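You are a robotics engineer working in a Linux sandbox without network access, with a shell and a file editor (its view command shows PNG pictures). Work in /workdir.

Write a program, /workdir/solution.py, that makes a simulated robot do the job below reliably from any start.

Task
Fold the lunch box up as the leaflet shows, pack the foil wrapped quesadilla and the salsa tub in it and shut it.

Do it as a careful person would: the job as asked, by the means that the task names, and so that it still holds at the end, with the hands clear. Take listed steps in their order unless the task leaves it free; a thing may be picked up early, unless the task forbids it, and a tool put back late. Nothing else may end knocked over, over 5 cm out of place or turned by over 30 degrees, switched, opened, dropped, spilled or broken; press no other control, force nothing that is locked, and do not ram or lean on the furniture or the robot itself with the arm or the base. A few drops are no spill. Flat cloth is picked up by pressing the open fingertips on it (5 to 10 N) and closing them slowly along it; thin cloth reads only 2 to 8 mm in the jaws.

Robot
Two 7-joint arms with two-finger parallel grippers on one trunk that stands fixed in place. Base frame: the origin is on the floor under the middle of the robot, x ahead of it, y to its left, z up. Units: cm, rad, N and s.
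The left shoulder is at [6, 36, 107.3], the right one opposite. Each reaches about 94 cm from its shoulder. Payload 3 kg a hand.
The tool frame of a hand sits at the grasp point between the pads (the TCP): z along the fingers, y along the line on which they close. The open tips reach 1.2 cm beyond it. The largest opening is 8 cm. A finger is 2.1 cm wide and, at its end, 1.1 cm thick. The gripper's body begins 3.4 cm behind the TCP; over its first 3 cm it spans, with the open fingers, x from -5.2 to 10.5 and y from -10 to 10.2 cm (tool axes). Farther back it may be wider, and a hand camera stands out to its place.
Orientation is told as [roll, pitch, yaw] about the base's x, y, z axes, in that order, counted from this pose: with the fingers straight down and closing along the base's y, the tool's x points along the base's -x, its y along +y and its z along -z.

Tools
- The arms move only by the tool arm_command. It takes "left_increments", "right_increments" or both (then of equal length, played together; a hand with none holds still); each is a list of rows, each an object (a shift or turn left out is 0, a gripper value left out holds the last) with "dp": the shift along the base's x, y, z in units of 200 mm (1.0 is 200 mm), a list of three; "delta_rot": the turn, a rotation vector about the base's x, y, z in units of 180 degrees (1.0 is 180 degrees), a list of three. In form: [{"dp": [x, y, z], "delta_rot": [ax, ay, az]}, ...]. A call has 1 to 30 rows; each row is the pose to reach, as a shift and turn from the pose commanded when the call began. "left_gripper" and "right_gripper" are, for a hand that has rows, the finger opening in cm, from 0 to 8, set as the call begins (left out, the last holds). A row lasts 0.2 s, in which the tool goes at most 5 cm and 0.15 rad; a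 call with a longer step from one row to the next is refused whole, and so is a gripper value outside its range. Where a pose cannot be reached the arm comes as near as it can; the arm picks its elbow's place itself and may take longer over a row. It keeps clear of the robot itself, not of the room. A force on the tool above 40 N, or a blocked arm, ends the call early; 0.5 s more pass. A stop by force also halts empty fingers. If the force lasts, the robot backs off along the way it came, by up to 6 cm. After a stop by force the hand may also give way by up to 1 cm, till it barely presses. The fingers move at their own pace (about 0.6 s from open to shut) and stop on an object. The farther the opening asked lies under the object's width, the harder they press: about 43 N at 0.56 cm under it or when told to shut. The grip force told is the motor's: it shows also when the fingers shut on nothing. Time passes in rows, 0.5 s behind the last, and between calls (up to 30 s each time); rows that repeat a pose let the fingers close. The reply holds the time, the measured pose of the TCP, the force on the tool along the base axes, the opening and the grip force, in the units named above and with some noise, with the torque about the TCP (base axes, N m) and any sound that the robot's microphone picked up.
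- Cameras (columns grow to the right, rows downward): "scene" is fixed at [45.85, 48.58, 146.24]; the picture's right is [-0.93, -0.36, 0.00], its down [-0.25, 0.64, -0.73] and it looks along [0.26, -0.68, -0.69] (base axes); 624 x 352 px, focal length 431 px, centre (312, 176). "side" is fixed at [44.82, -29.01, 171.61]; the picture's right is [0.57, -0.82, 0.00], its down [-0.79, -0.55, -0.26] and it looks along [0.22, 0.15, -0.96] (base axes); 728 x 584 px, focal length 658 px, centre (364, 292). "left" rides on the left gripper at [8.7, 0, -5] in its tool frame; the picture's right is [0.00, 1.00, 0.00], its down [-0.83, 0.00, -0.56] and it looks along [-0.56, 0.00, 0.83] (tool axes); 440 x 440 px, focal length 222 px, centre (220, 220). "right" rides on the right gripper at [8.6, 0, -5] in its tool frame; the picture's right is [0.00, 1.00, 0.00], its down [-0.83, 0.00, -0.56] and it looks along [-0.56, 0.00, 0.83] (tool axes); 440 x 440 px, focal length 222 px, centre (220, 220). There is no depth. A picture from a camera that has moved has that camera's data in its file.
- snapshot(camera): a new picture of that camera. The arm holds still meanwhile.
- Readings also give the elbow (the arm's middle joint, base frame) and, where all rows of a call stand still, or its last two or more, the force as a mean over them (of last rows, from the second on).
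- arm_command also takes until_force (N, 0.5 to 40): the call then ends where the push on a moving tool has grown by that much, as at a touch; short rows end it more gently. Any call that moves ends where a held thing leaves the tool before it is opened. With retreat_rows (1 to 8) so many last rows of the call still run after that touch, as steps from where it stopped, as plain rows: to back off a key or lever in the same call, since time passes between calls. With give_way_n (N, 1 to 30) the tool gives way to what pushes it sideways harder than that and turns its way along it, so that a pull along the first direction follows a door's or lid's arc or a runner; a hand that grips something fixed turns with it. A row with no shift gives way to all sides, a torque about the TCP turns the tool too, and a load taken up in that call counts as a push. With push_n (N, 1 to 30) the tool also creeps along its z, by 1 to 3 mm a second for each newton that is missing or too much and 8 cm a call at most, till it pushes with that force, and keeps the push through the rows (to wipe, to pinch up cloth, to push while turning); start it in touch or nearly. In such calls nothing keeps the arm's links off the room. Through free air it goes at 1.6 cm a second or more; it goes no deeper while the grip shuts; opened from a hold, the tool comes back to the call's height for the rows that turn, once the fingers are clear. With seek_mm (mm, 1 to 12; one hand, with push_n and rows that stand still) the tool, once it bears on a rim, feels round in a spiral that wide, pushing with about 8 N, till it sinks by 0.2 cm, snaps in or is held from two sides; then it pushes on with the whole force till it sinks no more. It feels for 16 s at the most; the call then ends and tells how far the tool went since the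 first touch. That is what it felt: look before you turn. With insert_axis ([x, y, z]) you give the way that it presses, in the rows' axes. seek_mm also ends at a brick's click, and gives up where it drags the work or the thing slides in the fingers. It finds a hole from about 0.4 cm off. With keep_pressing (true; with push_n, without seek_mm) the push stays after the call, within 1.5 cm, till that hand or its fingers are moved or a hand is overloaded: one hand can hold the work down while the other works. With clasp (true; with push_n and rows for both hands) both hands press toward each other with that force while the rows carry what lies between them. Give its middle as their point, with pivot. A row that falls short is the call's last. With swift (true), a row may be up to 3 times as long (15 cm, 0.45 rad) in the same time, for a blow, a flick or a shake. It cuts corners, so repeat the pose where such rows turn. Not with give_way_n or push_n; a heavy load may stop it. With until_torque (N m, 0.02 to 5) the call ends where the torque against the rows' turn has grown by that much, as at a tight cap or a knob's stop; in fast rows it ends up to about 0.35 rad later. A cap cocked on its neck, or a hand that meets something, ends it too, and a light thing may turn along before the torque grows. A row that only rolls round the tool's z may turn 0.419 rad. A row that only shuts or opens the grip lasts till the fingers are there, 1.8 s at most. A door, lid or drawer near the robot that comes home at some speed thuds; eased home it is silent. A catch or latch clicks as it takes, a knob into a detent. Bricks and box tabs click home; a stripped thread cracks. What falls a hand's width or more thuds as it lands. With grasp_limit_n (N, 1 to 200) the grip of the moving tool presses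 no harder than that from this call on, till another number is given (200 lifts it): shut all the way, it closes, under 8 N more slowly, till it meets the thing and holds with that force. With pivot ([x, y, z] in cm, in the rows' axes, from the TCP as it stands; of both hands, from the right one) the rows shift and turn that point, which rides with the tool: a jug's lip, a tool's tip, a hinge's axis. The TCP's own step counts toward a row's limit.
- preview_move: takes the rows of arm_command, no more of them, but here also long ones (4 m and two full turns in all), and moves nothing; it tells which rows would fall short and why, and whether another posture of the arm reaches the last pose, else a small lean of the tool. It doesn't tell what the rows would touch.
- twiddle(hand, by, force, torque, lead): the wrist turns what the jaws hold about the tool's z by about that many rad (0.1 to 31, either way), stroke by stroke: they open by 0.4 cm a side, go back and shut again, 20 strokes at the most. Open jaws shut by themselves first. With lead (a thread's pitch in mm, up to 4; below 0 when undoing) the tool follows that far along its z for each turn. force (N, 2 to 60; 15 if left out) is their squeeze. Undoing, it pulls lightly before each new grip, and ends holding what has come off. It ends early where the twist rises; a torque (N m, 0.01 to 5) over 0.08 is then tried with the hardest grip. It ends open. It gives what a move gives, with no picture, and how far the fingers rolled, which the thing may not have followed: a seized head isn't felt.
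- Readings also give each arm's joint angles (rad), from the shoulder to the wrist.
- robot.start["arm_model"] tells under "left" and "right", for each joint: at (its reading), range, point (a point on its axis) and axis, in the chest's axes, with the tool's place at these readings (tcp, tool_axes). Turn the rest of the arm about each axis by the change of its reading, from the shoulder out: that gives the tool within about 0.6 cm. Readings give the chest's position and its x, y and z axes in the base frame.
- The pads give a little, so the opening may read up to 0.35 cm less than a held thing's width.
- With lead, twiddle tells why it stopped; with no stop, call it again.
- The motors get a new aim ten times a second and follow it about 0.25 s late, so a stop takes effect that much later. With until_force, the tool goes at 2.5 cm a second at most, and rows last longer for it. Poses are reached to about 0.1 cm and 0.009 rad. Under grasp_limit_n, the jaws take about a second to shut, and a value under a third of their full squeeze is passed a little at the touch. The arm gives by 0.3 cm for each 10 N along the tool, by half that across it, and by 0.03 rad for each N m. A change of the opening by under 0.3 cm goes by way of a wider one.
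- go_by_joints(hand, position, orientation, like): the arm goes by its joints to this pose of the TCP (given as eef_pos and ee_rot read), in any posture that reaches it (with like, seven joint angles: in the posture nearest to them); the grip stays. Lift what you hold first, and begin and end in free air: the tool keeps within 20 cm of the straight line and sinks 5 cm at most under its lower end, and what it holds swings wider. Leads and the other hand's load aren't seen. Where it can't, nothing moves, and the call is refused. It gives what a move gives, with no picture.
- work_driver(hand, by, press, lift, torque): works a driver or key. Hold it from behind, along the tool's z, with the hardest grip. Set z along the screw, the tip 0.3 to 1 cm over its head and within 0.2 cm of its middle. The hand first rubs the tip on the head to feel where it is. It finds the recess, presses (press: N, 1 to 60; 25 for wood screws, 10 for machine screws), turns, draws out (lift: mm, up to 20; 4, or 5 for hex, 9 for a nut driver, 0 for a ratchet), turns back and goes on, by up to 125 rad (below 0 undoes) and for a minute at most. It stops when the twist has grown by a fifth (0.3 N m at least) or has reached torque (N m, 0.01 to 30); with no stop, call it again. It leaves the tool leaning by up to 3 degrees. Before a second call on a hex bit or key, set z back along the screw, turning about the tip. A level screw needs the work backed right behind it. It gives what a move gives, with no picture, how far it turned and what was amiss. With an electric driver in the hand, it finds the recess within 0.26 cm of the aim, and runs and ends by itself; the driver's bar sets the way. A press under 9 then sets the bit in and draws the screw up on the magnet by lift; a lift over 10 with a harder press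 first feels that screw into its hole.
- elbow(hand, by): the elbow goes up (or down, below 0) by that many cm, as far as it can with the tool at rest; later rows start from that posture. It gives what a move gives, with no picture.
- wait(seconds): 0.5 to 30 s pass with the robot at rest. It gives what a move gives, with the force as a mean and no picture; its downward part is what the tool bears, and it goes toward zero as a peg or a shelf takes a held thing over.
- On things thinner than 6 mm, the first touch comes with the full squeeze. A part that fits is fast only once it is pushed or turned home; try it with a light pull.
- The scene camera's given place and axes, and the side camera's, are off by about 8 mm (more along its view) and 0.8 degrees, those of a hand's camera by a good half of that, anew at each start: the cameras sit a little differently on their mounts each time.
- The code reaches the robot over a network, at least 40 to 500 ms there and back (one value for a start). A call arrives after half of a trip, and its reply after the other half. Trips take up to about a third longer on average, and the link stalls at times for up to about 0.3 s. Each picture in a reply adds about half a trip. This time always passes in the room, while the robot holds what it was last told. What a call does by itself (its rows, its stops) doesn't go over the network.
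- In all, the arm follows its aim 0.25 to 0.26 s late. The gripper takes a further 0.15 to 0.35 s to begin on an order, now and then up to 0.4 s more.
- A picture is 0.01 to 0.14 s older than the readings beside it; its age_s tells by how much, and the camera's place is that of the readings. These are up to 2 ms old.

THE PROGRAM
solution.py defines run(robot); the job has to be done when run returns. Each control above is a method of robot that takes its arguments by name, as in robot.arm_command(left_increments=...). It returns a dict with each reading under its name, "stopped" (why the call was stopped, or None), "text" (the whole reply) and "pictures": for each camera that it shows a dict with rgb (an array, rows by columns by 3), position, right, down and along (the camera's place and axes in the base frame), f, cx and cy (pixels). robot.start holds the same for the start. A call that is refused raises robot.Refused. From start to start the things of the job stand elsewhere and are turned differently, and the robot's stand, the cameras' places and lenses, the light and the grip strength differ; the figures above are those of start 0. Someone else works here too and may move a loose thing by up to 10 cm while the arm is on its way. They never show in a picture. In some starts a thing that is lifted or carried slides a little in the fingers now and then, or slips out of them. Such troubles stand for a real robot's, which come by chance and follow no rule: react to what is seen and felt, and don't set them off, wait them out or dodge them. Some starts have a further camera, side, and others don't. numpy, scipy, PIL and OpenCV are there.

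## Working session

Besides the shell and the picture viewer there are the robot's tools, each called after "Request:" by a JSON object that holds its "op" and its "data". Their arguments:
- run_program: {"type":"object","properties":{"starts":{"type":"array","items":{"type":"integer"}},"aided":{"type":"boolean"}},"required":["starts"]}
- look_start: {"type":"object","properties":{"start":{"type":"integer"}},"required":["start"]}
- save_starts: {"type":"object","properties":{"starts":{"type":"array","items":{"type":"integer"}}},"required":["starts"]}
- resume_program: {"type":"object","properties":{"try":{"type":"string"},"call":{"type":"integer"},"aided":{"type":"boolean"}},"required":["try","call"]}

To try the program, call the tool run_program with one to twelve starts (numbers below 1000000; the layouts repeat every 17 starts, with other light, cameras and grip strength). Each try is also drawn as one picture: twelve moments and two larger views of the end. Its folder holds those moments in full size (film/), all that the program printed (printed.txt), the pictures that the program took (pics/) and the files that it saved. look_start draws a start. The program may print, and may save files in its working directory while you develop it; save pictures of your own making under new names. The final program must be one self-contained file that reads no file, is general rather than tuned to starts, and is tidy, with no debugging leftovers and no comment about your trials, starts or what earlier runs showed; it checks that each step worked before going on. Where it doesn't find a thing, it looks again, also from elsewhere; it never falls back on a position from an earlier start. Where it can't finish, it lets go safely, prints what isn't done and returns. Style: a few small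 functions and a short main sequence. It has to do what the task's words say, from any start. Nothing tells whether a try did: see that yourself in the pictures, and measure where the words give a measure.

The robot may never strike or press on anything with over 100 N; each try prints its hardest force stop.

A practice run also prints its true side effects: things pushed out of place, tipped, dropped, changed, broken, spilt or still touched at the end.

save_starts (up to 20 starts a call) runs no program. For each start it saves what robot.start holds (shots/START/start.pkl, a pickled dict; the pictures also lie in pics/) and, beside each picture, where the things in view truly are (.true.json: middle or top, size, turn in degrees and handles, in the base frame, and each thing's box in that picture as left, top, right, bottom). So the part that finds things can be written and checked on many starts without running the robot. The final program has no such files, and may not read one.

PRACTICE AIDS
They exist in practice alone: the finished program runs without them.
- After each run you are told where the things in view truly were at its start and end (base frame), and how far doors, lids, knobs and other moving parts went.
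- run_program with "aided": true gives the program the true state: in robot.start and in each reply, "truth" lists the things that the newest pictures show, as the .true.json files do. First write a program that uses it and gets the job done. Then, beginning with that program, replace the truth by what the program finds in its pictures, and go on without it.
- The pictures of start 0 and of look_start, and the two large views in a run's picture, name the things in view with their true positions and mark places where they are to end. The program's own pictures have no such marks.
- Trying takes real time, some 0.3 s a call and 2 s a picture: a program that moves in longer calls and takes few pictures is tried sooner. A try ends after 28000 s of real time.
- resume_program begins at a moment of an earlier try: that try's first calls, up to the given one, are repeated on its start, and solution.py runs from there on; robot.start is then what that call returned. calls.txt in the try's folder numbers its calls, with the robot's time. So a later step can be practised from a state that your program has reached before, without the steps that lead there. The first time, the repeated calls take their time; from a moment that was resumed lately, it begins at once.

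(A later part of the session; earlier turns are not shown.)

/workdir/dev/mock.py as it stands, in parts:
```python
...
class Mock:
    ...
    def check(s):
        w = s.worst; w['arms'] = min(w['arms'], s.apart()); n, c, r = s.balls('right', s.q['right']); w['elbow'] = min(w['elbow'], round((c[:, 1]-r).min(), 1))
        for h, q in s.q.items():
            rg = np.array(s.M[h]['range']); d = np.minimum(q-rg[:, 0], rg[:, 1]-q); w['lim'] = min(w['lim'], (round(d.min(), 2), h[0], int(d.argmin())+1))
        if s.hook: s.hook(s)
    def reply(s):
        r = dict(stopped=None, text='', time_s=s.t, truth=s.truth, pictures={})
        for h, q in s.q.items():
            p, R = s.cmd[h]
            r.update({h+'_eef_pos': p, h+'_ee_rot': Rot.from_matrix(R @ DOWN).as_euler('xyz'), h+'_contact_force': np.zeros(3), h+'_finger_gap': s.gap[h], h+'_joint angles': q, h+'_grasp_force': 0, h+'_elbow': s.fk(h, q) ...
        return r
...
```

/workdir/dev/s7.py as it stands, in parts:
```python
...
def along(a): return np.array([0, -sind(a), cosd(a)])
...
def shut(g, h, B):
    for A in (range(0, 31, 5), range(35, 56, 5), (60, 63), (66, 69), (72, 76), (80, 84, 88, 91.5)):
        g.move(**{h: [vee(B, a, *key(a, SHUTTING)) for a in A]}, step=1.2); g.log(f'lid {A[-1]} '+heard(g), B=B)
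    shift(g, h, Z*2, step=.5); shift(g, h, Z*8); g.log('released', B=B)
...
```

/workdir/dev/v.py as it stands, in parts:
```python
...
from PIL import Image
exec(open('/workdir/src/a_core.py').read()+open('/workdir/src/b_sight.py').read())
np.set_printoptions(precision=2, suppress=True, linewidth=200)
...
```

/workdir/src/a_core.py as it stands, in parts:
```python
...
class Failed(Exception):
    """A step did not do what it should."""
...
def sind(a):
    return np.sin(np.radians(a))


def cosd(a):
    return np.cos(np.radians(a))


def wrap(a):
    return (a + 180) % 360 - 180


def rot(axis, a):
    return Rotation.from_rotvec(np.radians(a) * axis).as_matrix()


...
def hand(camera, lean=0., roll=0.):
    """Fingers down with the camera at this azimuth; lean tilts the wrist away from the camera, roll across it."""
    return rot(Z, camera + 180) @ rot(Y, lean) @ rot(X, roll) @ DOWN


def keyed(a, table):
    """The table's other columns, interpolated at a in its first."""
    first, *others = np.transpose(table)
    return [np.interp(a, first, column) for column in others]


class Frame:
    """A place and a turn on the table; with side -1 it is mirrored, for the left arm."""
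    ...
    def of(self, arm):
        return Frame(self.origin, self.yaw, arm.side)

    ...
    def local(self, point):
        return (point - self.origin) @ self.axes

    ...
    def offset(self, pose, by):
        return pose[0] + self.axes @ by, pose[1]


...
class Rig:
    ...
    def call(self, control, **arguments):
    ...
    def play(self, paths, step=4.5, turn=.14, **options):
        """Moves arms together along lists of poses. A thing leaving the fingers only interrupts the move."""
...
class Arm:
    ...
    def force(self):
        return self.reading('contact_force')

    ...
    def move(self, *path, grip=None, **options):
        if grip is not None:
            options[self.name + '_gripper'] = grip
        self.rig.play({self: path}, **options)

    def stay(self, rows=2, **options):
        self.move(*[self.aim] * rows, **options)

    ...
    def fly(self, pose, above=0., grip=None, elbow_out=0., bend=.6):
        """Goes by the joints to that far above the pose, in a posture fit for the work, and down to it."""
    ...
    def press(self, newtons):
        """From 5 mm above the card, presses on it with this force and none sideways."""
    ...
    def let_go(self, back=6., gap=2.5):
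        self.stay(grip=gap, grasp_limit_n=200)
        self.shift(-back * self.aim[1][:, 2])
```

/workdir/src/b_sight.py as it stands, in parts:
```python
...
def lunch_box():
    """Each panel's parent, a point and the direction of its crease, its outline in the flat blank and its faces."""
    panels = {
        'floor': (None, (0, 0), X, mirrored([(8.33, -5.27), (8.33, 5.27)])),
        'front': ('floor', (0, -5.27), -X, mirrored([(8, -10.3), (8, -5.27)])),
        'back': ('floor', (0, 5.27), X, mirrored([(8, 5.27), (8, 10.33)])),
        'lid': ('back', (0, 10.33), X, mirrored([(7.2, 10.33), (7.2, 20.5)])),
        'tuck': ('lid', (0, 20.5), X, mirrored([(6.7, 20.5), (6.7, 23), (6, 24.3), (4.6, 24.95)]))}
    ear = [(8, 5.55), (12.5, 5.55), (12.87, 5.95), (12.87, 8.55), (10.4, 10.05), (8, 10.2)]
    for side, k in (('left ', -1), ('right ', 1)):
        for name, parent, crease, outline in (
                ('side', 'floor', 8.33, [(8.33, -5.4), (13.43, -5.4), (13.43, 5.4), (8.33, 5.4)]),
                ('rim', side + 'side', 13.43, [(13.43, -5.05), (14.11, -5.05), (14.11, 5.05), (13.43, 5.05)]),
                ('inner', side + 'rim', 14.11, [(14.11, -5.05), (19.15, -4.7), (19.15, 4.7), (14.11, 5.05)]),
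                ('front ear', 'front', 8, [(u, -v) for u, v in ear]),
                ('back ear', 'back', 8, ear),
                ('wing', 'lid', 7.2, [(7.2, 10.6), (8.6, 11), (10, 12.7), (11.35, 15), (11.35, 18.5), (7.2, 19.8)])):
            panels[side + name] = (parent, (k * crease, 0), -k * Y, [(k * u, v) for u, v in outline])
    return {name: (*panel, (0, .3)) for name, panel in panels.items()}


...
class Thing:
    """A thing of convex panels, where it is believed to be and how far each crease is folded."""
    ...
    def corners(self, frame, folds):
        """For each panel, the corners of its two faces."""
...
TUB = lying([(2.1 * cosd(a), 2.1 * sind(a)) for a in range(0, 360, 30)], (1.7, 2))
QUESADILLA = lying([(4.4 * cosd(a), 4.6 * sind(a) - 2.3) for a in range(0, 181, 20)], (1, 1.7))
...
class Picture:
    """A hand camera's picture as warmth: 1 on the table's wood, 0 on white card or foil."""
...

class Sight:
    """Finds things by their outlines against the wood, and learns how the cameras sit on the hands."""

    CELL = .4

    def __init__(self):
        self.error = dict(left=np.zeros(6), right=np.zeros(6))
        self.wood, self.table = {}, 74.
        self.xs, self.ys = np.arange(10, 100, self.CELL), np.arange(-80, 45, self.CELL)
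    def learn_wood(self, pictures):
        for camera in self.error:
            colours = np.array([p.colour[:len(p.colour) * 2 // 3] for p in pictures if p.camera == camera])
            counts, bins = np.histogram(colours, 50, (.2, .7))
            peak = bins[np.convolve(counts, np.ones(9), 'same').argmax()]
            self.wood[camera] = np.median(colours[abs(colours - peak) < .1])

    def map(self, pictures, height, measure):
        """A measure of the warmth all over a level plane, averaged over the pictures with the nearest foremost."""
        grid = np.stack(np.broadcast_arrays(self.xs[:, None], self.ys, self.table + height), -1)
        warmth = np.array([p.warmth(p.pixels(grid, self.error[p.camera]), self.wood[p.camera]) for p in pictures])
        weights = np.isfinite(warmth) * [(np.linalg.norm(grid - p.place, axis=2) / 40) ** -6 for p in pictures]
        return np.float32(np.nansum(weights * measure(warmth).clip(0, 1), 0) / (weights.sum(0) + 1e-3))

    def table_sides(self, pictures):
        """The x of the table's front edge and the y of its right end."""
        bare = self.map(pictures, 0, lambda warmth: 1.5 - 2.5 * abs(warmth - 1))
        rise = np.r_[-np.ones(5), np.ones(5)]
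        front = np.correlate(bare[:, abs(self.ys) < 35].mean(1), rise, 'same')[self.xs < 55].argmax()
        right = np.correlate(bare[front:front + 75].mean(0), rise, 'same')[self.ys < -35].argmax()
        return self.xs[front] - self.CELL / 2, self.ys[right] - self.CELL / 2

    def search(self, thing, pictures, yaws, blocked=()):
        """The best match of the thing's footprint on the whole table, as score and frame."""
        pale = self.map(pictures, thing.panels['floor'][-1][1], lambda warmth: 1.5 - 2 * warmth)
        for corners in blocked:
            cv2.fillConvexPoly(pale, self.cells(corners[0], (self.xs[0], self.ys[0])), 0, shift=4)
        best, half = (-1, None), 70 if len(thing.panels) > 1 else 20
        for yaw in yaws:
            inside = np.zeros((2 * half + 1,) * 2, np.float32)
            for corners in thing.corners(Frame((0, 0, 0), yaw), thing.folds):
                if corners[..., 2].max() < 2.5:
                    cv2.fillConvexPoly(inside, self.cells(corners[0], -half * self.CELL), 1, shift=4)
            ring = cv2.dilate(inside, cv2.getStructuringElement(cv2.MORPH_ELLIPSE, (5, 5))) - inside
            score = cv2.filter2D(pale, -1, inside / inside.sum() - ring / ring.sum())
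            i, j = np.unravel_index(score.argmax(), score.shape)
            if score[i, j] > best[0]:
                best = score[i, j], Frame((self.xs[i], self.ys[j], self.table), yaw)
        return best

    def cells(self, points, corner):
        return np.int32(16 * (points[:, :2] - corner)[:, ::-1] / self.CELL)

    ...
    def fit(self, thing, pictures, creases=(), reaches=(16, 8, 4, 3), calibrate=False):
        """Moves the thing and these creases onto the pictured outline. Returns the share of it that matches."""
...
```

View /tmp/a.png

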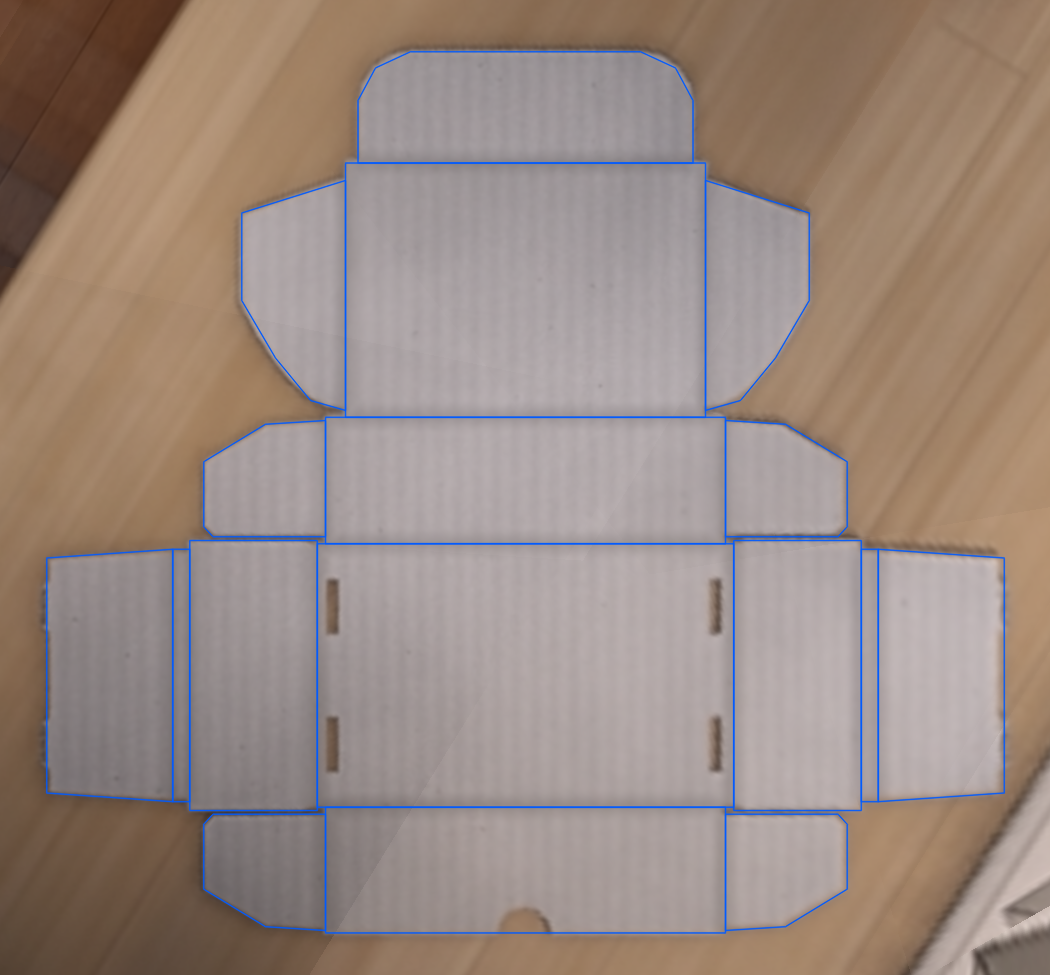

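View /tmp/b.png

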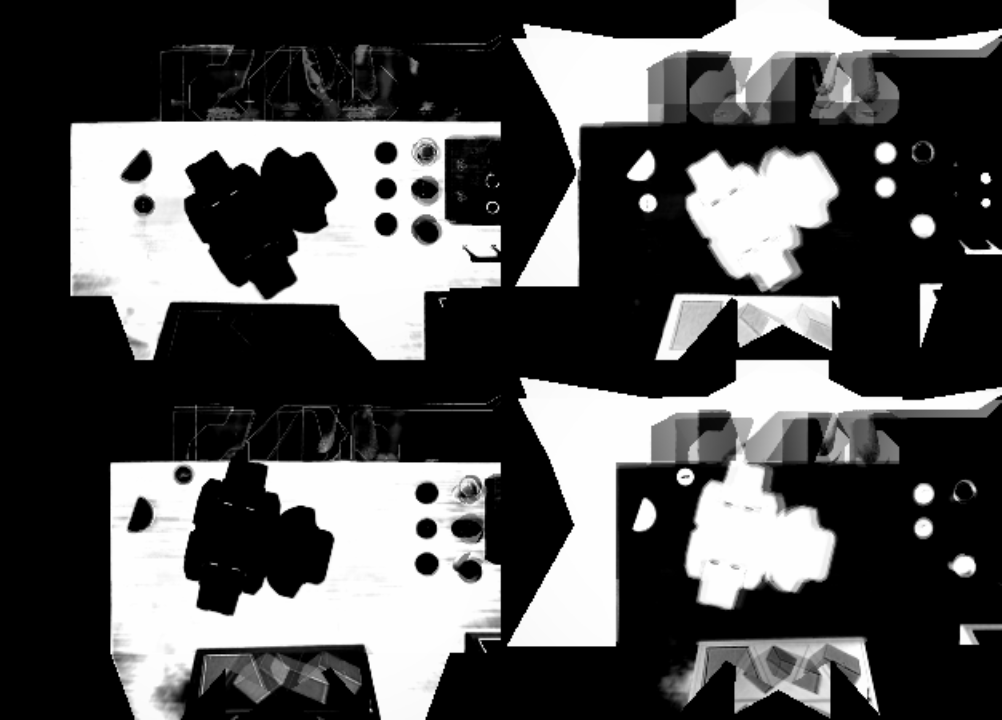

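```bash
cd /workdir
cat > src/c_job.py <<'E'


# ---------------------------------------------------------------- keeping track of things

class Job(Rig):
    """The robot with what it knows of the table, the box and the food, and what each hand holds."""

    def __init__(self, robot):
        super().__init__(robot)
        self.sight, self.box = Sight(), Thing('lunch box', lunch_box())
        self.food = Thing('quesadilla', QUESADILLA), Thing('salsa tub', TUB)
        self.pictures, self.holder, self.carried, self.packed = [], None, None, []
        self.edge = self.right_end = None

    def at(self, x, y):
        """The frame of a box that stands there, square to the robot."""
        return Frame((x, y, self.sight.table), -90)

    def frame(self, arm):
        return self.box.frame.of(arm)

    def snap(self, *arms):
        pictures = []
        for arm in arms:
            self.call('snapshot', camera=arm.name)
            pictures.append(Picture(self.reply['pictures'][arm.name], arm.name))
        return pictures

    def survey(self):
        """Pictures the table all round from above."""
        def pose(arm, camera):
            return self.at(50, -10).of(arm).pose((19, 0, 28), hand(camera))
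        for arm in self.arms:
            arm.fly(pose(arm, 270), grip=None if self.carried else 8)
        self.pictures = []
        for camera in (200, 270, 450, 360):
            self.play({arm: [pose(arm, 360), pose(arm, camera)] if camera == 450 else [pose(arm, camera)]
                       for arm in self.arms})
            self.pictures += self.snap(*self.arms)

    def find_box(self, pictures, creases=(), spread=40, **options):
        box = self.box
        yaws = np.arange(-spread, spread, 4) + (box.frame.yaw if box.frame else 0)
        box.frame = self.sight.search(box, pictures, yaws)[1]
        check(self.sight.fit(box, pictures, creases, **options) > .5, 'the box is not in sight')

    def find_food(self, food, pictures):
        """The likeliest few places are tried, as other things on the table look much the same."""
        blocked = [c[0] for c in self.box.corners(self.box.frame, self.box.folds) if c[..., 2].min() < self.sight.table + 1]
        for _ in range(3):
            score, frame = self.sight.search(food, pictures, range(0, 360, 10) if food is self.food[0] else [0], blocked)
            food.frame, before = frame, food.frame
            if score > .6 and self.sight.fit(food, pictures, reaches=(6, 4, 3)) > .45:
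                return
            blocked.append(food.corners(frame, food.folds)[0][0])
            food.frame = before
        raise Failed(f'the {food.name} is not in sight')

    def view(self, arm):
        x, y, _ = self.box.frame.origin
        return self.at(np.clip(x + 2, 44, 56), y).of(arm).pose((15, 0, 23), hand(0))

    def look(self, arm, expected=None, fly=True):
        """Measures where the box is, and the creases for which an angle is expected."""
        if fly:
            arm.fly(self.view(arm), elbow_out=3 - 3 * arm.side)
        self.box.folds.update(expected or {})
        check(self.sight.fit(self.box, self.snap(arm), list(expected or ())) > .4, 'the box is not as expected')
        return self.frame(arm)
E
cat > src/d_steps.py <<'E'


# ---------------------------------------------------------------- fingers on the card

def face(crease, flat, up, a, r):
    """The point r from the crease on the outside of a panel that is folded by a, and the outside's normal."""
    normal = sind(a) * flat - cosd(a) * up
    return crease + r * (cosd(a) * flat + sind(a) * up) + .15 * normal, normal


def bearing(frame, contact, turn, gap=0., toward=None, overlap=0.):
    """The pose in which a fingertip bears on a panel: the one that lies toward a direction, or else both, shut."""
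    point, normal = contact
    sides = (-1, 1) if toward is None else (np.sign(turn[:, 1] @ toward),)
    finger = np.array([(x, k * (gap / 2 + back * (1.1 + .41 * d)), 1.2 - d)
                       for k in sides for x in (-1, 1) for back in (0, 1) for d in (0, 1.6)])
    tip = np.array([0, np.mean(sides) * (gap / 2 + (1.1 + .41 * overlap if overlap else .55)), 1.2 - overlap])
    return frame.pose(point + normal * ((tip - finger) @ turn.T @ normal).max(), turn, tip)


def standing(frame, u, v, w, turn):
    """The pose with the fingertips over (u, v) and their lowest corner at w."""
    return frame.pose((u, v, w + .9 * abs(turn[2, 0])), turn)


def on_front(frame, u, lean, fold, depth=2.2, tipped=0.):
    """The pose that grips the front wall at this fold, with the floor tipped up about its back crease."""
    foot, a = np.array([u, 5.27 - 10.54 * cosd(tipped), .15 + 10.54 * sind(tipped)]), fold + tipped
    return frame.pose(foot + (4.93 - depth) * np.array([0, -cosd(a), sind(a)]), rot(X, 90 - a) @ hand(0, lean))


def grip_card(arm):
    arm.stay(grip=0)
    check(.12 < arm.gap < .6, 'the card is not in the fingers')


def stand_on(arm, frame, u, v, turn, newtons):
    arm.reach(standing(frame, u, v, .8, turn))
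    arm.press(newtons)


def lift_off(arm, height=0.):
    arm.shift(1.6 * Z, step=.5)
    if height:
        arm.shift(height * Z)


# ---------------------------------------------------------------- making room

def feel_table(job):
    arm = job.left
    arm.fly(job.frame(arm).pose((0, 4, 2.5), rot(Z, job.box.frame.yaw + 90) @ hand(0)), 10, 0)
    arm.stay(10, push_n=5)
    check(arm.force[2] > 2.5, 'the table was not felt')
    job.sight.table = arm.aim[0][2] - 1.5
    lift_off(arm, 20)


def get_bearings(job):
    """Finds the blank, then learns from it the table's height and how the cameras sit."""
    job.survey()
    job.sight.learn_wood(job.pictures)
    job.find_box(job.pictures, spread=180, calibrate=True)
    feel_table(job)
    job.find_box(job.pictures, spread=8, calibrate=True)
    job.edge, job.right_end = job.sight.table_sides(job.pictures)
    for food in job.food:
        job.find_food(food, job.pictures)


def grasp_turn(job, food):
    """The turn of the hand that closes across the food and keeps best clear of the wall beside the table."""
    def cost(option):
        camera, skew = option
        outline = np.array([(10.5, 0, 0), (-5.2, 0, 0), (2.2, 10.2, 0), (2.2, -10.2, 0), (-2.2, 10.2, 0), (-2.2, -10.2, 0)])
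        beyond = job.right_end + 1 - food.frame.origin[1] - (outline @ hand(camera)[1]).min()
        return max(beyond, 0) + abs(skew) / 15 * (food is job.food[0]) + abs(camera - 180) / 200
    skews = range(-30, 31, 15) if food is job.food[0] else range(0, 180, 15)
    options = [(food.frame.yaw % 180 + half + skew, skew) for half in (0, 180, 360) for skew in skews]
    return hand(min((option for option in options if 95 < option[0] < 395), key=cost)[0])


def pick(job, food):
    """Takes the food by its upper part, so that the hand need not go deep into the box."""
    arm = job.right
    if job.carried is food and arm.gap > 3:
        return
    job.carried = None

    def pose(height):
        return food.frame.point((0, 0, height)), grasp_turn(job, food)
    for _ in range(4):
        before = food.frame.origin
        arm.fly(pose(10), 6, 7.4)
        job.find_food(food, job.snap(arm))
        if np.linalg.norm(food.frame.origin - before) < 1.5:
            break
    arm.move(pose(5))
    arm.reach(pose(food.panels['floor'][-1][1] + .25), step=1.5)
    arm.stay(3, grip=0, grasp_limit_n=15)
    check(3.5 < arm.gap < 5.2, f'the {food.name} is not in the fingers')
    job.carried = food
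    arm.shift(8 * Z, step=2.5)


def put(job, pose):
    arm, food = job.right, job.carried
    check(arm.gap > 3, f'the {food.name} slipped out')
    arm.reach(pose, step=1)
    arm.stay(grip=arm.gap + .6, grasp_limit_n=200)
    job.carried = None
    arm.shift(4 * Z, step=1.5)


def set_aside(job, food):
    """Moves food that lies within the sweep of the flaps to a free place by the table's right end."""
    sight = job.sight
    if not job.carried and food.corners(food.frame, food.folds)[0][..., 1].max() < -36.5:
        return
    free = np.uint8(sight.map(job.pictures, 0, like_wood) > .4)
    for thing in job.food:
        outline = thing.corners(thing.frame, thing.folds)[0][0]
        cv2.fillConvexPoly(free, sight.cells(outline), int(thing is food), shift=4)
        cv2.polylines(free, [sight.cells(outline)], True, int(thing is food), 7 if thing is food else 1, shift=4)
    y = max(job.right_end + 12, -43)
    room = cv2.distanceTransform(free, cv2.DIST_L2, 3)[:, np.searchsorted(sight.ys, y)] * sight.CELL
    x = sight.xs[(10 * np.minimum(room, 6.5) - abs(sight.xs - 50)).argmax()]
    pick(job, food)
    food.frame, height = Frame((x, y, sight.table), 0), food.panels['floor'][-1][1] + .3
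    job.right.move((food.frame.point((0, 0, 9)), hand(180)), (food.frame.point((0, 0, 4)), hand(180)), step=3)
    put(job, (food.frame.point((0, 0, height)), hand(180)))
    job.right.shift(6 * Z)
    job.find_food(food, job.snap(job.right))


PRESS_POINTS = np.array([[(-10.3, 7.5, 0), (10.3, 7.5, 0)], [(0, -3, 0), (0, 19, 0)],
                         [(-10.5, -2, 0), (5, 17, 0)], [(10.5, -2, 0), (-5, 17, 0)]])


def drag(job, goal):
    """Two fingertips pull the blank along. It slips under them, so they go a quarter farther than it should."""
    start, middle = job.box.frame, np.array([0, 4, 0])
    turn = np.clip(1.25 * wrap(goal.yaw - start.yaw), -50, 50)
    shift = 1.25 * (goal.point(middle) - start.point(middle))

    def frame_at(f):
        yaw = start.yaw + f * turn
        return Frame(start.point(middle) + f * shift - rot(Z, yaw) @ middle, yaw)

    def azimuth(pair):
        return np.degrees(np.arctan2(*(pair[0] - pair[1])[1::-1]))

    def awkward(pair):
        nearest = min(frame_at(f).point(pair)[:, 0].min() for f in (0, 1))
        return abs(wrap(start.yaw + azimuth(pair) + turn / 2 - 82)) + 20 * max(0, job.edge + 3 - nearest)
    pair = min([*PRESS_POINTS, *PRESS_POINTS[:, ::-1]], key=awkward)

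    def poses(fractions, heights):
        return {arm: [frame_at(f).pose(point + w * Z, hand(azimuth(pair) + 90 + 90 * arm.side)) for f in fractions]
                for arm, point, w in zip(job.arms, pair, heights)}
    job.play(poses([0], (8, 8)), left_gripper=0, right_gripper=0)
    job.play(poses([0], (.7, .7)), step=2)
    job.play({arm: [arm.aim] * 5 for arm in job.arms}, push_n=7)
    try:
        job.play(poses(np.linspace(0, 1, 8)[1:], [arm.aim[0][2] - 1.2 - start.origin[2] for arm in job.arms]), step=1)
    finally:
        job.box.frame = frame_at(.8)
        job.play({arm: [(arm.aim[0] + w * Z, arm.aim[1]) for w in (.2, .5, 1.5, 8)] for arm in job.arms})


def bring_to_edge(job):
    """Turns the blank in the open, then lays it with its front wall over the table's edge."""
    for _ in range(12):
        job.play({arm: [job.view(arm)] for arm in job.arms})
        job.find_box(job.snap(*job.arms), ('front', 'back') if job.box.folds['front'] else ())
        goal, (u, v, _) = job.at(job.edge + 7.2, -9), job.at(job.edge + 7.2, -9).local(job.box.frame.origin)
        turn = abs(wrap(goal.yaw - job.box.frame.yaw))
        if turn < 4 and abs(u) < 1.5 and abs(v) < .8:
            return
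        drag(job, goal if turn < 25 else job.at(max(job.edge + 13, 40), -11))
    raise Failed('the blank does not follow the fingers')


# ---------------------------------------------------------------- front and back walls

def lift_front(job):
    """The right hand holds the blank down while a pad of the left lifts the overhanging wall, then grips it."""
    left, right = job.arms
    frame, turn = job.frame(left), rot(X, 17) @ hand(0, -8)

    def pad(a, overlap, bite, gap=7.):
        r = 4.93 - bite
        edge = face(np.array([6.1, -5.27, .15]), -Y, Z, a, r)[0]
        return frame.pose(edge + overlap * rot(X, 17) @ -Z, turn, (0, -np.sign(turn[1, 1]) * gap / 2, 1.2))
    left.fly(pad(0, -3.5, -2.5), 6, 7, elbow_out=7)
    right.fly(standing(job.frame(right), 6, 5.8, 4, hand(0, -6)), 4, 8, elbow_out=7)
    right.reach(standing(job.frame(right), 6, 5.8, .8, hand(0, -6)))
    left.reach(*[pad(0, 1.2, bite) for bite in (-1.5, -.6, .4)], step=.5)
    right.press(26)
    job.box.frame = Frame(frame.point((0, .5, 0)), frame.yaw)
    frame = job.frame(left)
    lifting = (0, 1.2, 0), (12, 1.2, .2), (25, 1.2, .15), (40, 1.63, .1), (60, 2.2, .1)
    left.move(*[pad(a, *keyed(a, lifting)) for a in (3, 7, 12, 18, 25, 32, 39, 46, 53, 60, 67)], step=1)
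    for gap in (4.5, 2, 0):
        left.move(pad(69, 2.2, 0, max(gap, .3)), grip=gap)
    check(.12 < left.gap < .6, 'the front wall is not in the fingers')


def raise_front(job):
    """Creases the back wall by tipping the floor up, and folds the front wall far over so that it stays up."""
    left, right = job.arms
    bring_to_edge(job)
    lift_front(job)
    frame, turn = job.frame(right), hand(270, 30)

    def wall(fold, tipped=0):
        return on_front(frame.of(left), 6.1, -8, fold, tipped=tipped)
    lift_off(right)
    right.move(standing(frame, 11.4, 12, 3, hand(0)), standing(frame, 11.4, 12, 3, turn), standing(frame, 11.4, 7.8, 1.5, turn))
    stand_on(right, frame, 11.4, 7.8, turn, 14)
    left.move(*[wall(69 - a, a) for a in (*range(0, 69, 4), *range(60, 19, -5))], step=1.5)
    lift_off(right)
    right.move(standing(frame, 11.4, 10, 8, turn), standing(frame, 11.4, 20, 14, turn))
    left.move(wall(65, 5), wall(80, 2.5), wall(88, 2))
    left.move(wall(90), wall(90), grip=1)
    left.reach(wall(90))
    grip_card(left)
    left.move(*[wall(a) for a in (95, 100, 105, 110, 114, 118, *range(112, 71, -8))], step=1.5)
    left.let_go()
    job.look(right, dict(front=60, back=19))
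    check(job.box.folds['front'] > 45 and job.box.folds['back'] > 9, 'the walls did not take their creases')


def raise_back(job):
    """The left hand pins a side flap while the right sweeps the lid, and with it the back wall, far over."""
    left, right = job.arms
    frame, turn, start = job.frame(right), hand(270, 20), job.box.folds['back']
    crease = np.array([3.5, 5.27, .15])

    def by_edge(a, overlap, behind=0):
        return frame.pose(face(crease + behind * Y, Y, Z, a, 19.7)[0], turn, (1, 0, 1.2 - overlap))

    def by_face(a, r=None):
        return frame.pose(face(crease, Y, Z, a, r or np.interp(a, (75, 110, 140), (17.7, 16, 12)))[0], turn, (1, 0, 1.2))
    left.fly(standing(frame.of(left), 17, 0, 4, hand(0, -8)), 7, 6, elbow_out=5)
    stand_on(left, frame.of(left), 17, 0, hand(0, -8), 20)
    overlap = np.clip(19.7 * sind(start) - 1.5, 1.5, 4)
    right.fly(frame.offset(job.view(right), (0, 20, -4)), grip=0)
    right.fly(by_edge(start, -3, 1.5), 5)
    right.move(by_edge(start, overlap, 1.5))
    right.move(*[by_edge(a, np.interp(a, (start, 70), (overlap, 2))) for a in np.linspace(start, 70, 12)],
               *[by_face(a) for a in range(75, 141, 5)], step=2.5)
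    right.move(by_face(146), step=.5)
    right.move(*[by_face(a) for a in range(140, 64, -5)], by_face(65, 23), step=3)
    lift_off(left, 9)
    job.look(right, dict(front=60, back=70, lid=0))
    check(job.box.folds['back'] > 55, 'the back wall does not stay up')


# ---------------------------------------------------------------- ears and side walls

LEANING, UPRIGHT, LOCKED = (5.2, -27, 82, 2.2), (3.6, -2, 80, 2.2), (4.2, -33, 88, 1.8)


def holding(job, arm, grip, fold=None):
    u, lean, usual, depth = grip
    return on_front(job.frame(arm), u, lean, fold or usual, depth)


def release(job):
    if job.holder:
        job.holder[0].let_go(7)
        job.box.folds['front'] = 88 if job.holder[1] is LOCKED else 62
        job.holder = None


def hold_box(job, arm, grip, place):
    """The arm takes the front wall and stands the box at its place, unless it holds it so already."""
    u, lean, fold, depth = grip
    if job.holder != (arm, grip) or arm.gap < .12:
        release(job)
        frame = job.look(arm, {crease: job.box.folds[crease] for crease in ('front', 'back')})
        near, loose = frame.origin[0] < 46, job.box.folds['front'] < 80
        first = [on_front(frame, u, -4 if near else lean, 76 if loose else fold, d) for d in (-1, depth)]
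        arm.other.fly(job.at(*place).of(arm.other).pose((22, 0, 23), hand(0)), elbow_out=3 + 3 * arm.side)
        arm.fly(first[0], 3, 6 if loose else 3, elbow_out=7 if near else 4)
        arm.reach(first[1], step=2)
        arm.stay(grip=3)
        grip_card(arm)
        job.holder, job.box.frame = (arm, grip), job.at(*place)
        last = on_front(job.frame(arm), u, -4 if near else lean, fold, depth)
        arm.move(frame.offset(first[1], .4 * Z), frame.offset(last, .4 * Z), step=2.5)
        arm.move(last, step=.3)
        arm.stay(grip=.9)
        arm.reach(holding(job, arm, grip))
        grip_card(arm)
    job.box.folds['front'] = fold
    return job.look(arm.other, dict(back=job.box.folds['back']))


# For each angle of an ear: the hand's camera, lean and roll, and the finger's place along and up the ear.
BACK_EAR_PAD = ((-18, 5, -30, 0, 4.2, 2.8), (0, 0, -30, 0, 4.1, 2.8), (30, -15, -30, 8, 3.8, 2.7),
                (60, -65, -30, 15, 3.6, 2.7), (90, -75, -28, 20, 3.6, 2.8))
BACK_EAR = (40, -80, -31, 12, 3.6, 2.8), (80, -88, -31, 14, 3.5, 2.8), (120, -95, -26, 20, 3.3, 3), (168, -98, -23, 23, 3.1, 3)
FRONT_EAR = (0, -20, -22, 0, 3.3, 2.2),
FRONT_EAR_LOCKED = (0, -30, -22, 10, 3.3, 2.6), (70, -60, -22, 20, 3.3, 2.8)


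def on_ear(job, arm, wall, a, table, gap=0.):
    camera, lean, roll, r, up = keyed(a, table)
    k, fold = (1 if wall == 'back' else -1), job.box.folds[wall]
    if table is BACK_EAR:
        lean += .35 * (88 - fold) * np.clip(a / 60 - 1, 0, 1)
    contact = face(np.array([8, k * (5.27 + up * cosd(fold)), .15 + up * sind(fold)]), X, rot(X, k * fold) @ Z, a, r)
    return bearing(job.frame(arm), contact, hand(camera, lean, roll), gap, contact[1] if gap else None)


def start_back_ear(job, arm):
    """A pad reaches in behind the ear, under the lid's wing, and turns it out to where shut fingers can get at it."""
    frame = job.frame(arm)
    path = [on_ear(job, arm, 'back', a, BACK_EAR_PAD, 7) for a in (-18, *range(-10, 101, 10), *range(90, 49, -10))]
    arm.fly(frame.offset(path[0], (5, 0, 3)), 5, 7, elbow_out=4 - 6 * arm.side)
    arm.move(frame.offset(path[0], (2.5, 0, .5)), path[0], step=3)
    arm.move(*path[1:], frame.offset(path[-1], (2, 0, 5.5)), step=1.5)
    job.box.folds[arm.name + ' back ear'] = 50


def fold_ear(job, arm, wall, table, start, top, **posture):
    """Folds an ear over to top; it springs back to about half of that."""
    frame = job.frame(arm)
    path = [on_ear(job, arm, wall, a, table) for a in np.linspace(start, top, 16)]
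    first, back = frame.offset(path[0], (0, -1.2 * (start == 0), 0)), path[:15 * int(.42 * top - start) // (top - start):-1]
    arm.fly(frame.offset(first, (3, 0, 6)), grip=0, **posture)
    arm.move(frame.offset(first, (1, 0, 4)), first, step=3)
    arm.move(*path, *path[-3:], step=1.2)
    back = [on_ear(job, arm, wall, a, table) for a in np.linspace(top, .42 * top, 8)]
    arm.move(*back, frame.offset(back[-1], (1, 0, 5)), step=2.5)
    job.box.folds[f'{arm.name} {wall} ear'] = .51 * top


def on_flap(a, r, v):
    return face(np.array([8.33, v, .15]), X, Z, a, r)


def crease_flap(job, arm, grip, folds, top):
    """The holder lifts the box so that a finger gets under the side flap's end, which is then folded up to top."""
    frame, holder, turn = job.frame(arm), arm.other, hand(0, -28)
    p, R = holding(job, holder, grip, folds[0])

    def lifted(f):
        return p + 4.3 * f * Z, frame.axes @ rot(-Y, 6 * f) @ frame.axes.T @ R

    def under(point, overlap):
        return frame.pose(point, turn, (-1, 0, 1.2 - overlap))

    def by_edge(a, overlap, out=0):
        return under((8.33 + 10.75 * cosd(a) + out, -3, .15 + 10.75 * sind(a)), overlap)
    holder.move(lifted(0), lifted(1), step=1)
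    arm.fly(under((21, -3, 6.3), -2), 3, 0, elbow_out=4 - 6 * arm.side)
    arm.move(under((21, -3, 6.3), 3.5), under((19.7, -3, 6.3), 3.5), step=2)
    fractions = np.linspace(0, 1, 8)
    job.play({arm: [under((19.5 - 2.9 * f ** 1.5, -3, 6.3 + .8 * f), 3.3) for f in fractions],
              holder: [lifted(1 - f) for f in fractions]}, step=.7)
    arm.move(*[by_edge(a, np.interp(a, (40, 70), (3.3, 2))) for a in range(45, 71, 5)], step=1.5)
    holder.move(holding(job, holder, grip, folds[1]), turn=.07)
    over = [bearing(frame, on_flap(a, 9, -3), turn) for a in np.linspace(72, top, 6)]
    arm.move(*over, *over[::-1], by_edge(60, 2), by_edge(50, 2), by_edge(42, 2, 1.5), by_edge(42, -5, 1.5), step=1.5)
    holder.move(holding(job, holder, grip), turn=.07)
    job.look(arm, {arm.name + ' side': 45, 'back': job.box.folds['back']})
    check(job.box.folds[arm.name + ' side'] > 30, 'the side flap does not stay up')


def roll_in(job, arm):
    """One finger stands the side flap up and rolls it over the ears, then the other closes on it from outside."""
    frame = job.frame(arm)

    def inner_wall(a):
        rim = min(.75 * a, 70)
        crease = np.array([8.33 - .7 * sind(rim), -.7, 5.24 + .7 * cosd(rim)])
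        contact = face(crease, Z, -X, a, np.interp(a, (90, 145), (3.5, 3.4)))
        return bearing(frame, contact, hand(270, 0, np.interp(a, (40, 100), (20, 4))), 5, -X)
    start = min(job.box.folds[arm.name + ' side'] - 6, 46)
    up = [bearing(frame, on_flap(a, 10.75, -.7), hand(270, 0, 20), 5, -X, 1.6) for a in np.linspace(start, 90, 8)]
    arm.fly(frame.offset(up[0], 1.5 * X), 6, 5, elbow_out=1 - 3 * arm.side)
    arm.move(*up, step=1.5)
    arm.move(*[inner_wall(a) for a in range(10, 141, 10)], step=1)
    arm.move(frame.pose((8, -.7, 1.9), hand(270, 0, 2)), step=.5)
    for gap in (3.2, 1.4):
        arm.stay(grip=gap)


def click_home(job, arm):
    """Pinches the double wall and presses on its rim with the palm until the tabs click into the floor."""
    pose = job.frame(arm).pose((8, -.7, 1.15), hand(270))
    for _ in range(3):
        arm.reach(pose, step=.3)
        arm.stay(3, grip=.85)
        arm.stay(12, push_n=28)
        arm.stay(3, grip=3)
        arm.aim = arm.pose
        if job.clicks >= 2:
            break
        arm.shift(Z)
        arm.stay(grip=1.4)
    arm.shift(7 * Z)
    check(job.clicks >= 2, 'the tabs did not click home')
    job.box.folds.update({f'{arm.name} {panel}': 90 for panel in ('side', 'rim', 'inner', 'front ear', 'back ear')}, front=88, back=88)


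FIRST_PLACE, SECOND_PLACE, LAST_PLACE = (50, -10), (54, -17), (48, -5)


def fold_right_ears(job):
    arm = job.right
    hold_box(job, job.left, LEANING, FIRST_PLACE)
    if job.box.folds['right back ear'] < 30:
        start_back_ear(job, arm)
    fold_ear(job, arm, 'front', FRONT_EAR, 0, 145, elbow_out=-2)
    job.look(arm, dict(back=job.box.folds['back']))
    fold_ear(job, arm, 'back', BACK_EAR, 30, 145)


def crease_right_flap(job):
    hold_box(job, job.left, LEANING, FIRST_PLACE)
    crease_flap(job, job.right, LEANING, (78, 72), 97)


def fold_left_ears(job):
    arm = job.left
    hold_box(job, job.right, UPRIGHT, FIRST_PLACE)
    if job.box.folds['left back ear'] < 30:
        start_back_ear(job, arm)
    fold_ear(job, arm, 'front', FRONT_EAR, 0, 145, elbow_out=10)


def lock_right_side(job):
    """The left hand keeps both walls upright, by the back wall and the front ear, while the right rolls its side in."""
    left, right = job.arms
    frame = hold_box(job, right, UPRIGHT, FIRST_PLACE)

    def clamp(u, v, w):
        return frame.pose((u, v, w), hand(180, 75), (-1.05, 3.1, 1.2))
    right.move(holding(job, right, UPRIGHT, 90), turn=.05)
    left.fly(clamp(14, 11, 7.5), 4, 6.2, elbow_out=4)
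    left.move(clamp(8, 11, 5.9), clamp(8, 6.2, 5.9), step=1.5)
    left.reach(clamp(7.5, 5.45, 4.9), step=.6)
    left.stay(8, push_n=15, insert_axis=[0, 0, -1], keep_pressing=True)
    release(job)
    job.look(right, {'front': 92, 'back': 87, 'right side': job.box.folds['right side']})
    check(min(job.box.folds['front'], job.box.folds['back']) > 81, 'the walls are not held upright')
    job.clicks = 0
    roll_in(job, right)
    left.aim = left.pose
    left.shift(1.5 * Z, step=.3)
    left.move(frame.offset(left.aim, (7, 1, 1)), frame.offset(left.aim, (10, 1, 9)))
    click_home(job, right)


def crease_left_flap(job):
    arm = job.left
    hold_box(job, job.right, LOCKED, SECOND_PLACE)
    fold_ear(job, arm, 'back', BACK_EAR, 35, 163, elbow_out=-1, bend=-.3)
    fold_ear(job, arm, 'front', FRONT_EAR_LOCKED, 55, 168, elbow_out=10)
    crease_flap(job, arm, LOCKED, (88, 88), 88)


def lock_left_side(job):
    hold_box(job, job.right, LOCKED, SECOND_PLACE)
    job.clicks = 0
    roll_in(job, job.left)
    release(job)
    click_home(job, job.left)


# ---------------------------------------------------------------- packing and shutting

def place_box(job):
    """Carries the open box to where both hands can get at it from the sides."""
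    left = job.left
    hold_box(job, left, LOCKED, LAST_PLACE)
    release(job)
    left.fly(job.at(*LAST_PLACE).of(left).pose((24, 0, 23), hand(0)), elbow_out=6)


def pack(job, food):
    arm, (u, v, w) = job.right, ((2.1, -.45, 1.9) if food is job.food[0] else (-2.5, -1.5, 2.1))
    pick(job, food)
    arm.move(job.frame(arm).pose((22, -3, 9), hand(270)))
    frame = job.look(job.left, fly=False).of(arm)
    arm.move(*[frame.pose(place, hand(270)) for place in ((u, -3, 9), (u, v, 4.8))], step=3)
    put(job, frame.pose((u, v, w), hand(270)))
    arm.move(*[frame.pose(place, hand(270)) for place in ((u, -3, 9), (22, -3, 9))])


HINGE = np.array([0, 5.53, 5.18])


def along_lid(a):
    return np.array([0, -sind(a), cosd(a)])


def fold_wing(job, arm):
    """From the side, one finger turns the lid's wing in, and both then pinch it flat against the lid."""
    frame, turn = job.frame(arm), hand(180, 70)
    crease = HINGE + 6.5 * along_lid(-3) + 7.2 * X
    path = [bearing(frame, face(crease, X, -Y, a, 3), turn, 4, -Y) for a in (*range(0, 91, 10), *range(99, 136, 9))]
    arm.fly(frame.offset(path[0], (5, 1.2, 0)), 6, 4, elbow_out=2 - 2 * arm.side)
    arm.move(frame.offset(path[0], 1.2 * Y), *path, step=1.5)
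    arm.move(*[frame.pose(crease + (-2.5, -.2, 0), turn)] * 6, step=.5, grip=0, grasp_limit_n=15)
    check(.35 < arm.gap < 2.2, 'the wing is not in the fingers')
    job.box.folds[arm.name + ' wing'] = 103


def leave_wing(job, arm):
    arm.stay(grip=5, grasp_limit_n=200)
    arm.move(job.frame(arm).offset(arm.aim, (8, 0, 1)), step=2)


def astride(frame, lid, flap, roll):
    """One finger on the lid and the other on its tuck flap, which that sets to the given fold."""
    turn = rot(X, roll) @ hand(0, -8)
    reach = 10.17 + .15 * np.tan(np.radians(flap / 2)) - 3.5 * sind(flap - 90 + lid - roll) / sind(flap)
    return frame.pose(HINGE + X + reach * along_lid(lid) + .15 * along_lid(lid - 90), turn, (0, np.sign(turn[1, 1]) * 1.75, 1.2))


# For each angle of the lid: the tuck flap's fold and the hand's roll.
SHUTTING = (-3, 110, -30), (60, 112, 15), (68, 110, 14), (76, 100, 9), (84, 92, 3), (91.5, 90, 0)


def fold_wings(job):
    left, right = job.arms
    frame = job.look(left, dict(lid=job.box.folds['lid']))
    top = [frame.pose(HINGE + 3.5 * X + r * along_lid(-3), hand(0, -12)) for r in (15.6, 11.6)]
    left.fly(top[0], 3, 4, elbow_out=5)
    left.move(top[1], step=2)
    grip_card(left)
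    fold_wing(job, right)
    left.let_go(5, 4)
    left.move(frame.offset(left.aim, 18 * X))
    fold_wing(job, left)
    leave_wing(job, right)


def shut_lid(job):
    """The right hand folds the tuck flap and leads it in behind the front wall; the left holds lid, then box, still."""
    left, right = job.arms
    frame = job.look(right, {'lid': 0})
    crease, turn = HINGE + X + 10.17 * along_lid(-3), rot(X, -30) @ hand(0, -8)
    path = [bearing(frame, face(crease, along_lid(-3), along_lid(87), a, 3.3), turn, 3.5, -Y) for a in range(0, 101, 10)]
    right.fly(frame.offset(path[0], 1.5 * Y), 5, 3.5)
    right.move(*path, astride(frame, *SHUTTING[0]), step=1.5)
    leave_wing(job, left)
    job.box.folds['tuck'] = 110

    def rim(u, w):
        return job.frame(left).pose((u, 0, w), hand(180, 80), (-1.05, 0, 1.2))
    left.move(rim(15, 10), grip=6, step=2.5)
    frame = job.look(left, fly=False).of(right)
    left.move(rim(8.2, 7), step=2.5)
    left.reach(rim(8.05, 5.9))
    left.stay(8, push_n=15, insert_axis=[0, 0, -1], keep_pressing=True)
    right.move(*[astride(frame, a, *keyed(a, SHUTTING)) for a in (*range(0, 61, 5), 63, 66, 69, 72, 76, 80, 84, 88, 91.5)], step=1.2)
    lift_off(right, 8)
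    left.aim = left.pose
    lift_off(left)
    left.move(frame.of(left).offset(left.aim, (8, 0, 8)))
    job.look(right, dict(lid=90, tuck=90))


# ---------------------------------------------------------------- the job

def recover(job):
    """Frees both hands from the box and looks the table over afresh."""
    for arm in job.arms:
        arm.aim = arm.pose
        if arm is job.left or not job.carried:
            arm.stay(grip=max(arm.gap, 3), grasp_limit_n=200)
        arm.shift(Z, step=.5)
        arm.shift(-6 * arm.aim[1][:, 2], step=2)
        arm.shift(max(0, job.sight.table + 24 - arm.aim[0][2]) * Z)
    job.holder = None
    if job.edge:
        job.survey()
        job.find_box(job.pictures, [crease for crease, fold in job.box.folds.items() if 5 < fold < 85])


def attempt(job, step, *arguments):
    """Does a step, with two more tries if it fails. Returns None, or the last problem."""
    problem = None
    for _ in range(3):
        try:
            if problem:
                recover(job)
            return step(job, *arguments)
        except Failed as failure:
            problem = failure
    return problem


def run(robot):
    job = Job(robot)
    steps = [(get_bearings,), *[(set_aside, food) for food in job.food], (raise_front,), (raise_back,),
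             (fold_right_ears,), (crease_right_flap,), (fold_left_ears,), (lock_right_side,),
             (crease_left_flap,), (lock_left_side,), (place_box,), *[(pack, food) for food in job.food],
             (fold_wings,), (shut_lid,)]
    for number, step in enumerate(steps):
        problem = attempt(job, *step)
        if problem:
            print(f'Stopped: {problem}. Not done:', ', '.join(s[0].__name__.replace('_', ' ') for s in steps[number:]))
            return
    print('The lunch box is folded, packed and shut.')
E
python3 - <<'E'
s=open('src/b_sight.py').read()
s=s.replace("bare = self.map(pictures, 0, lambda warmth: 1.5 - 2.5 * abs(warmth - 1))","bare = self.map(pictures, 0, like_wood)")
s=s.replace("class Sight:",'''def like_wood(warmth):
    return 1.5 - 2.5 * abs(warmth - 1)


class Sight:''')
s=s.replace("""        for corners in blocked:
            cv2.fillConvexPoly(pale, self.cells(corners[0], (self.xs[0], self.ys[0])), 0, shift=4)""","""        for outline in blocked:
            cv2.fillConvexPoly(pale, self.cells(outline), 0, shift=4)""")
s=s.replace("""    def cells(self, points, corner):
        return np.int32(16 * (points[:, :2] - corner)[:, ::-1] / self.CELL)""","""    def cells(self, points, corner=None):
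        return np.int32(16 * (points[:, :2] - (corner or (self.xs[0], self.ys[0])))[:, ::-1] / self.CELL)""")
s=s.replace("[(6.7, 20.5), (6.7, 23), (6, 24.3), (4.6, 24.95)]","[(6.7, 20.5), (6.7, 23.2), (6.1, 24.45), (4.8, 25)]").replace("(8, -10.3)","(8, -10.25)")
s=s.replace("[(7.2, 10.6), (8.6, 11), (10, 12.7), (11.35, 15), (11.35, 18.5), (7.2, 19.8)]","[(7.2, 10.55), (8.65, 10.95), (10.1, 12.65), (11.4, 15), (11.4, 18.55), (7.2, 19.9)]")
open('src/b_sight.py','w').write(s)
E
```

```text
(no output)
```

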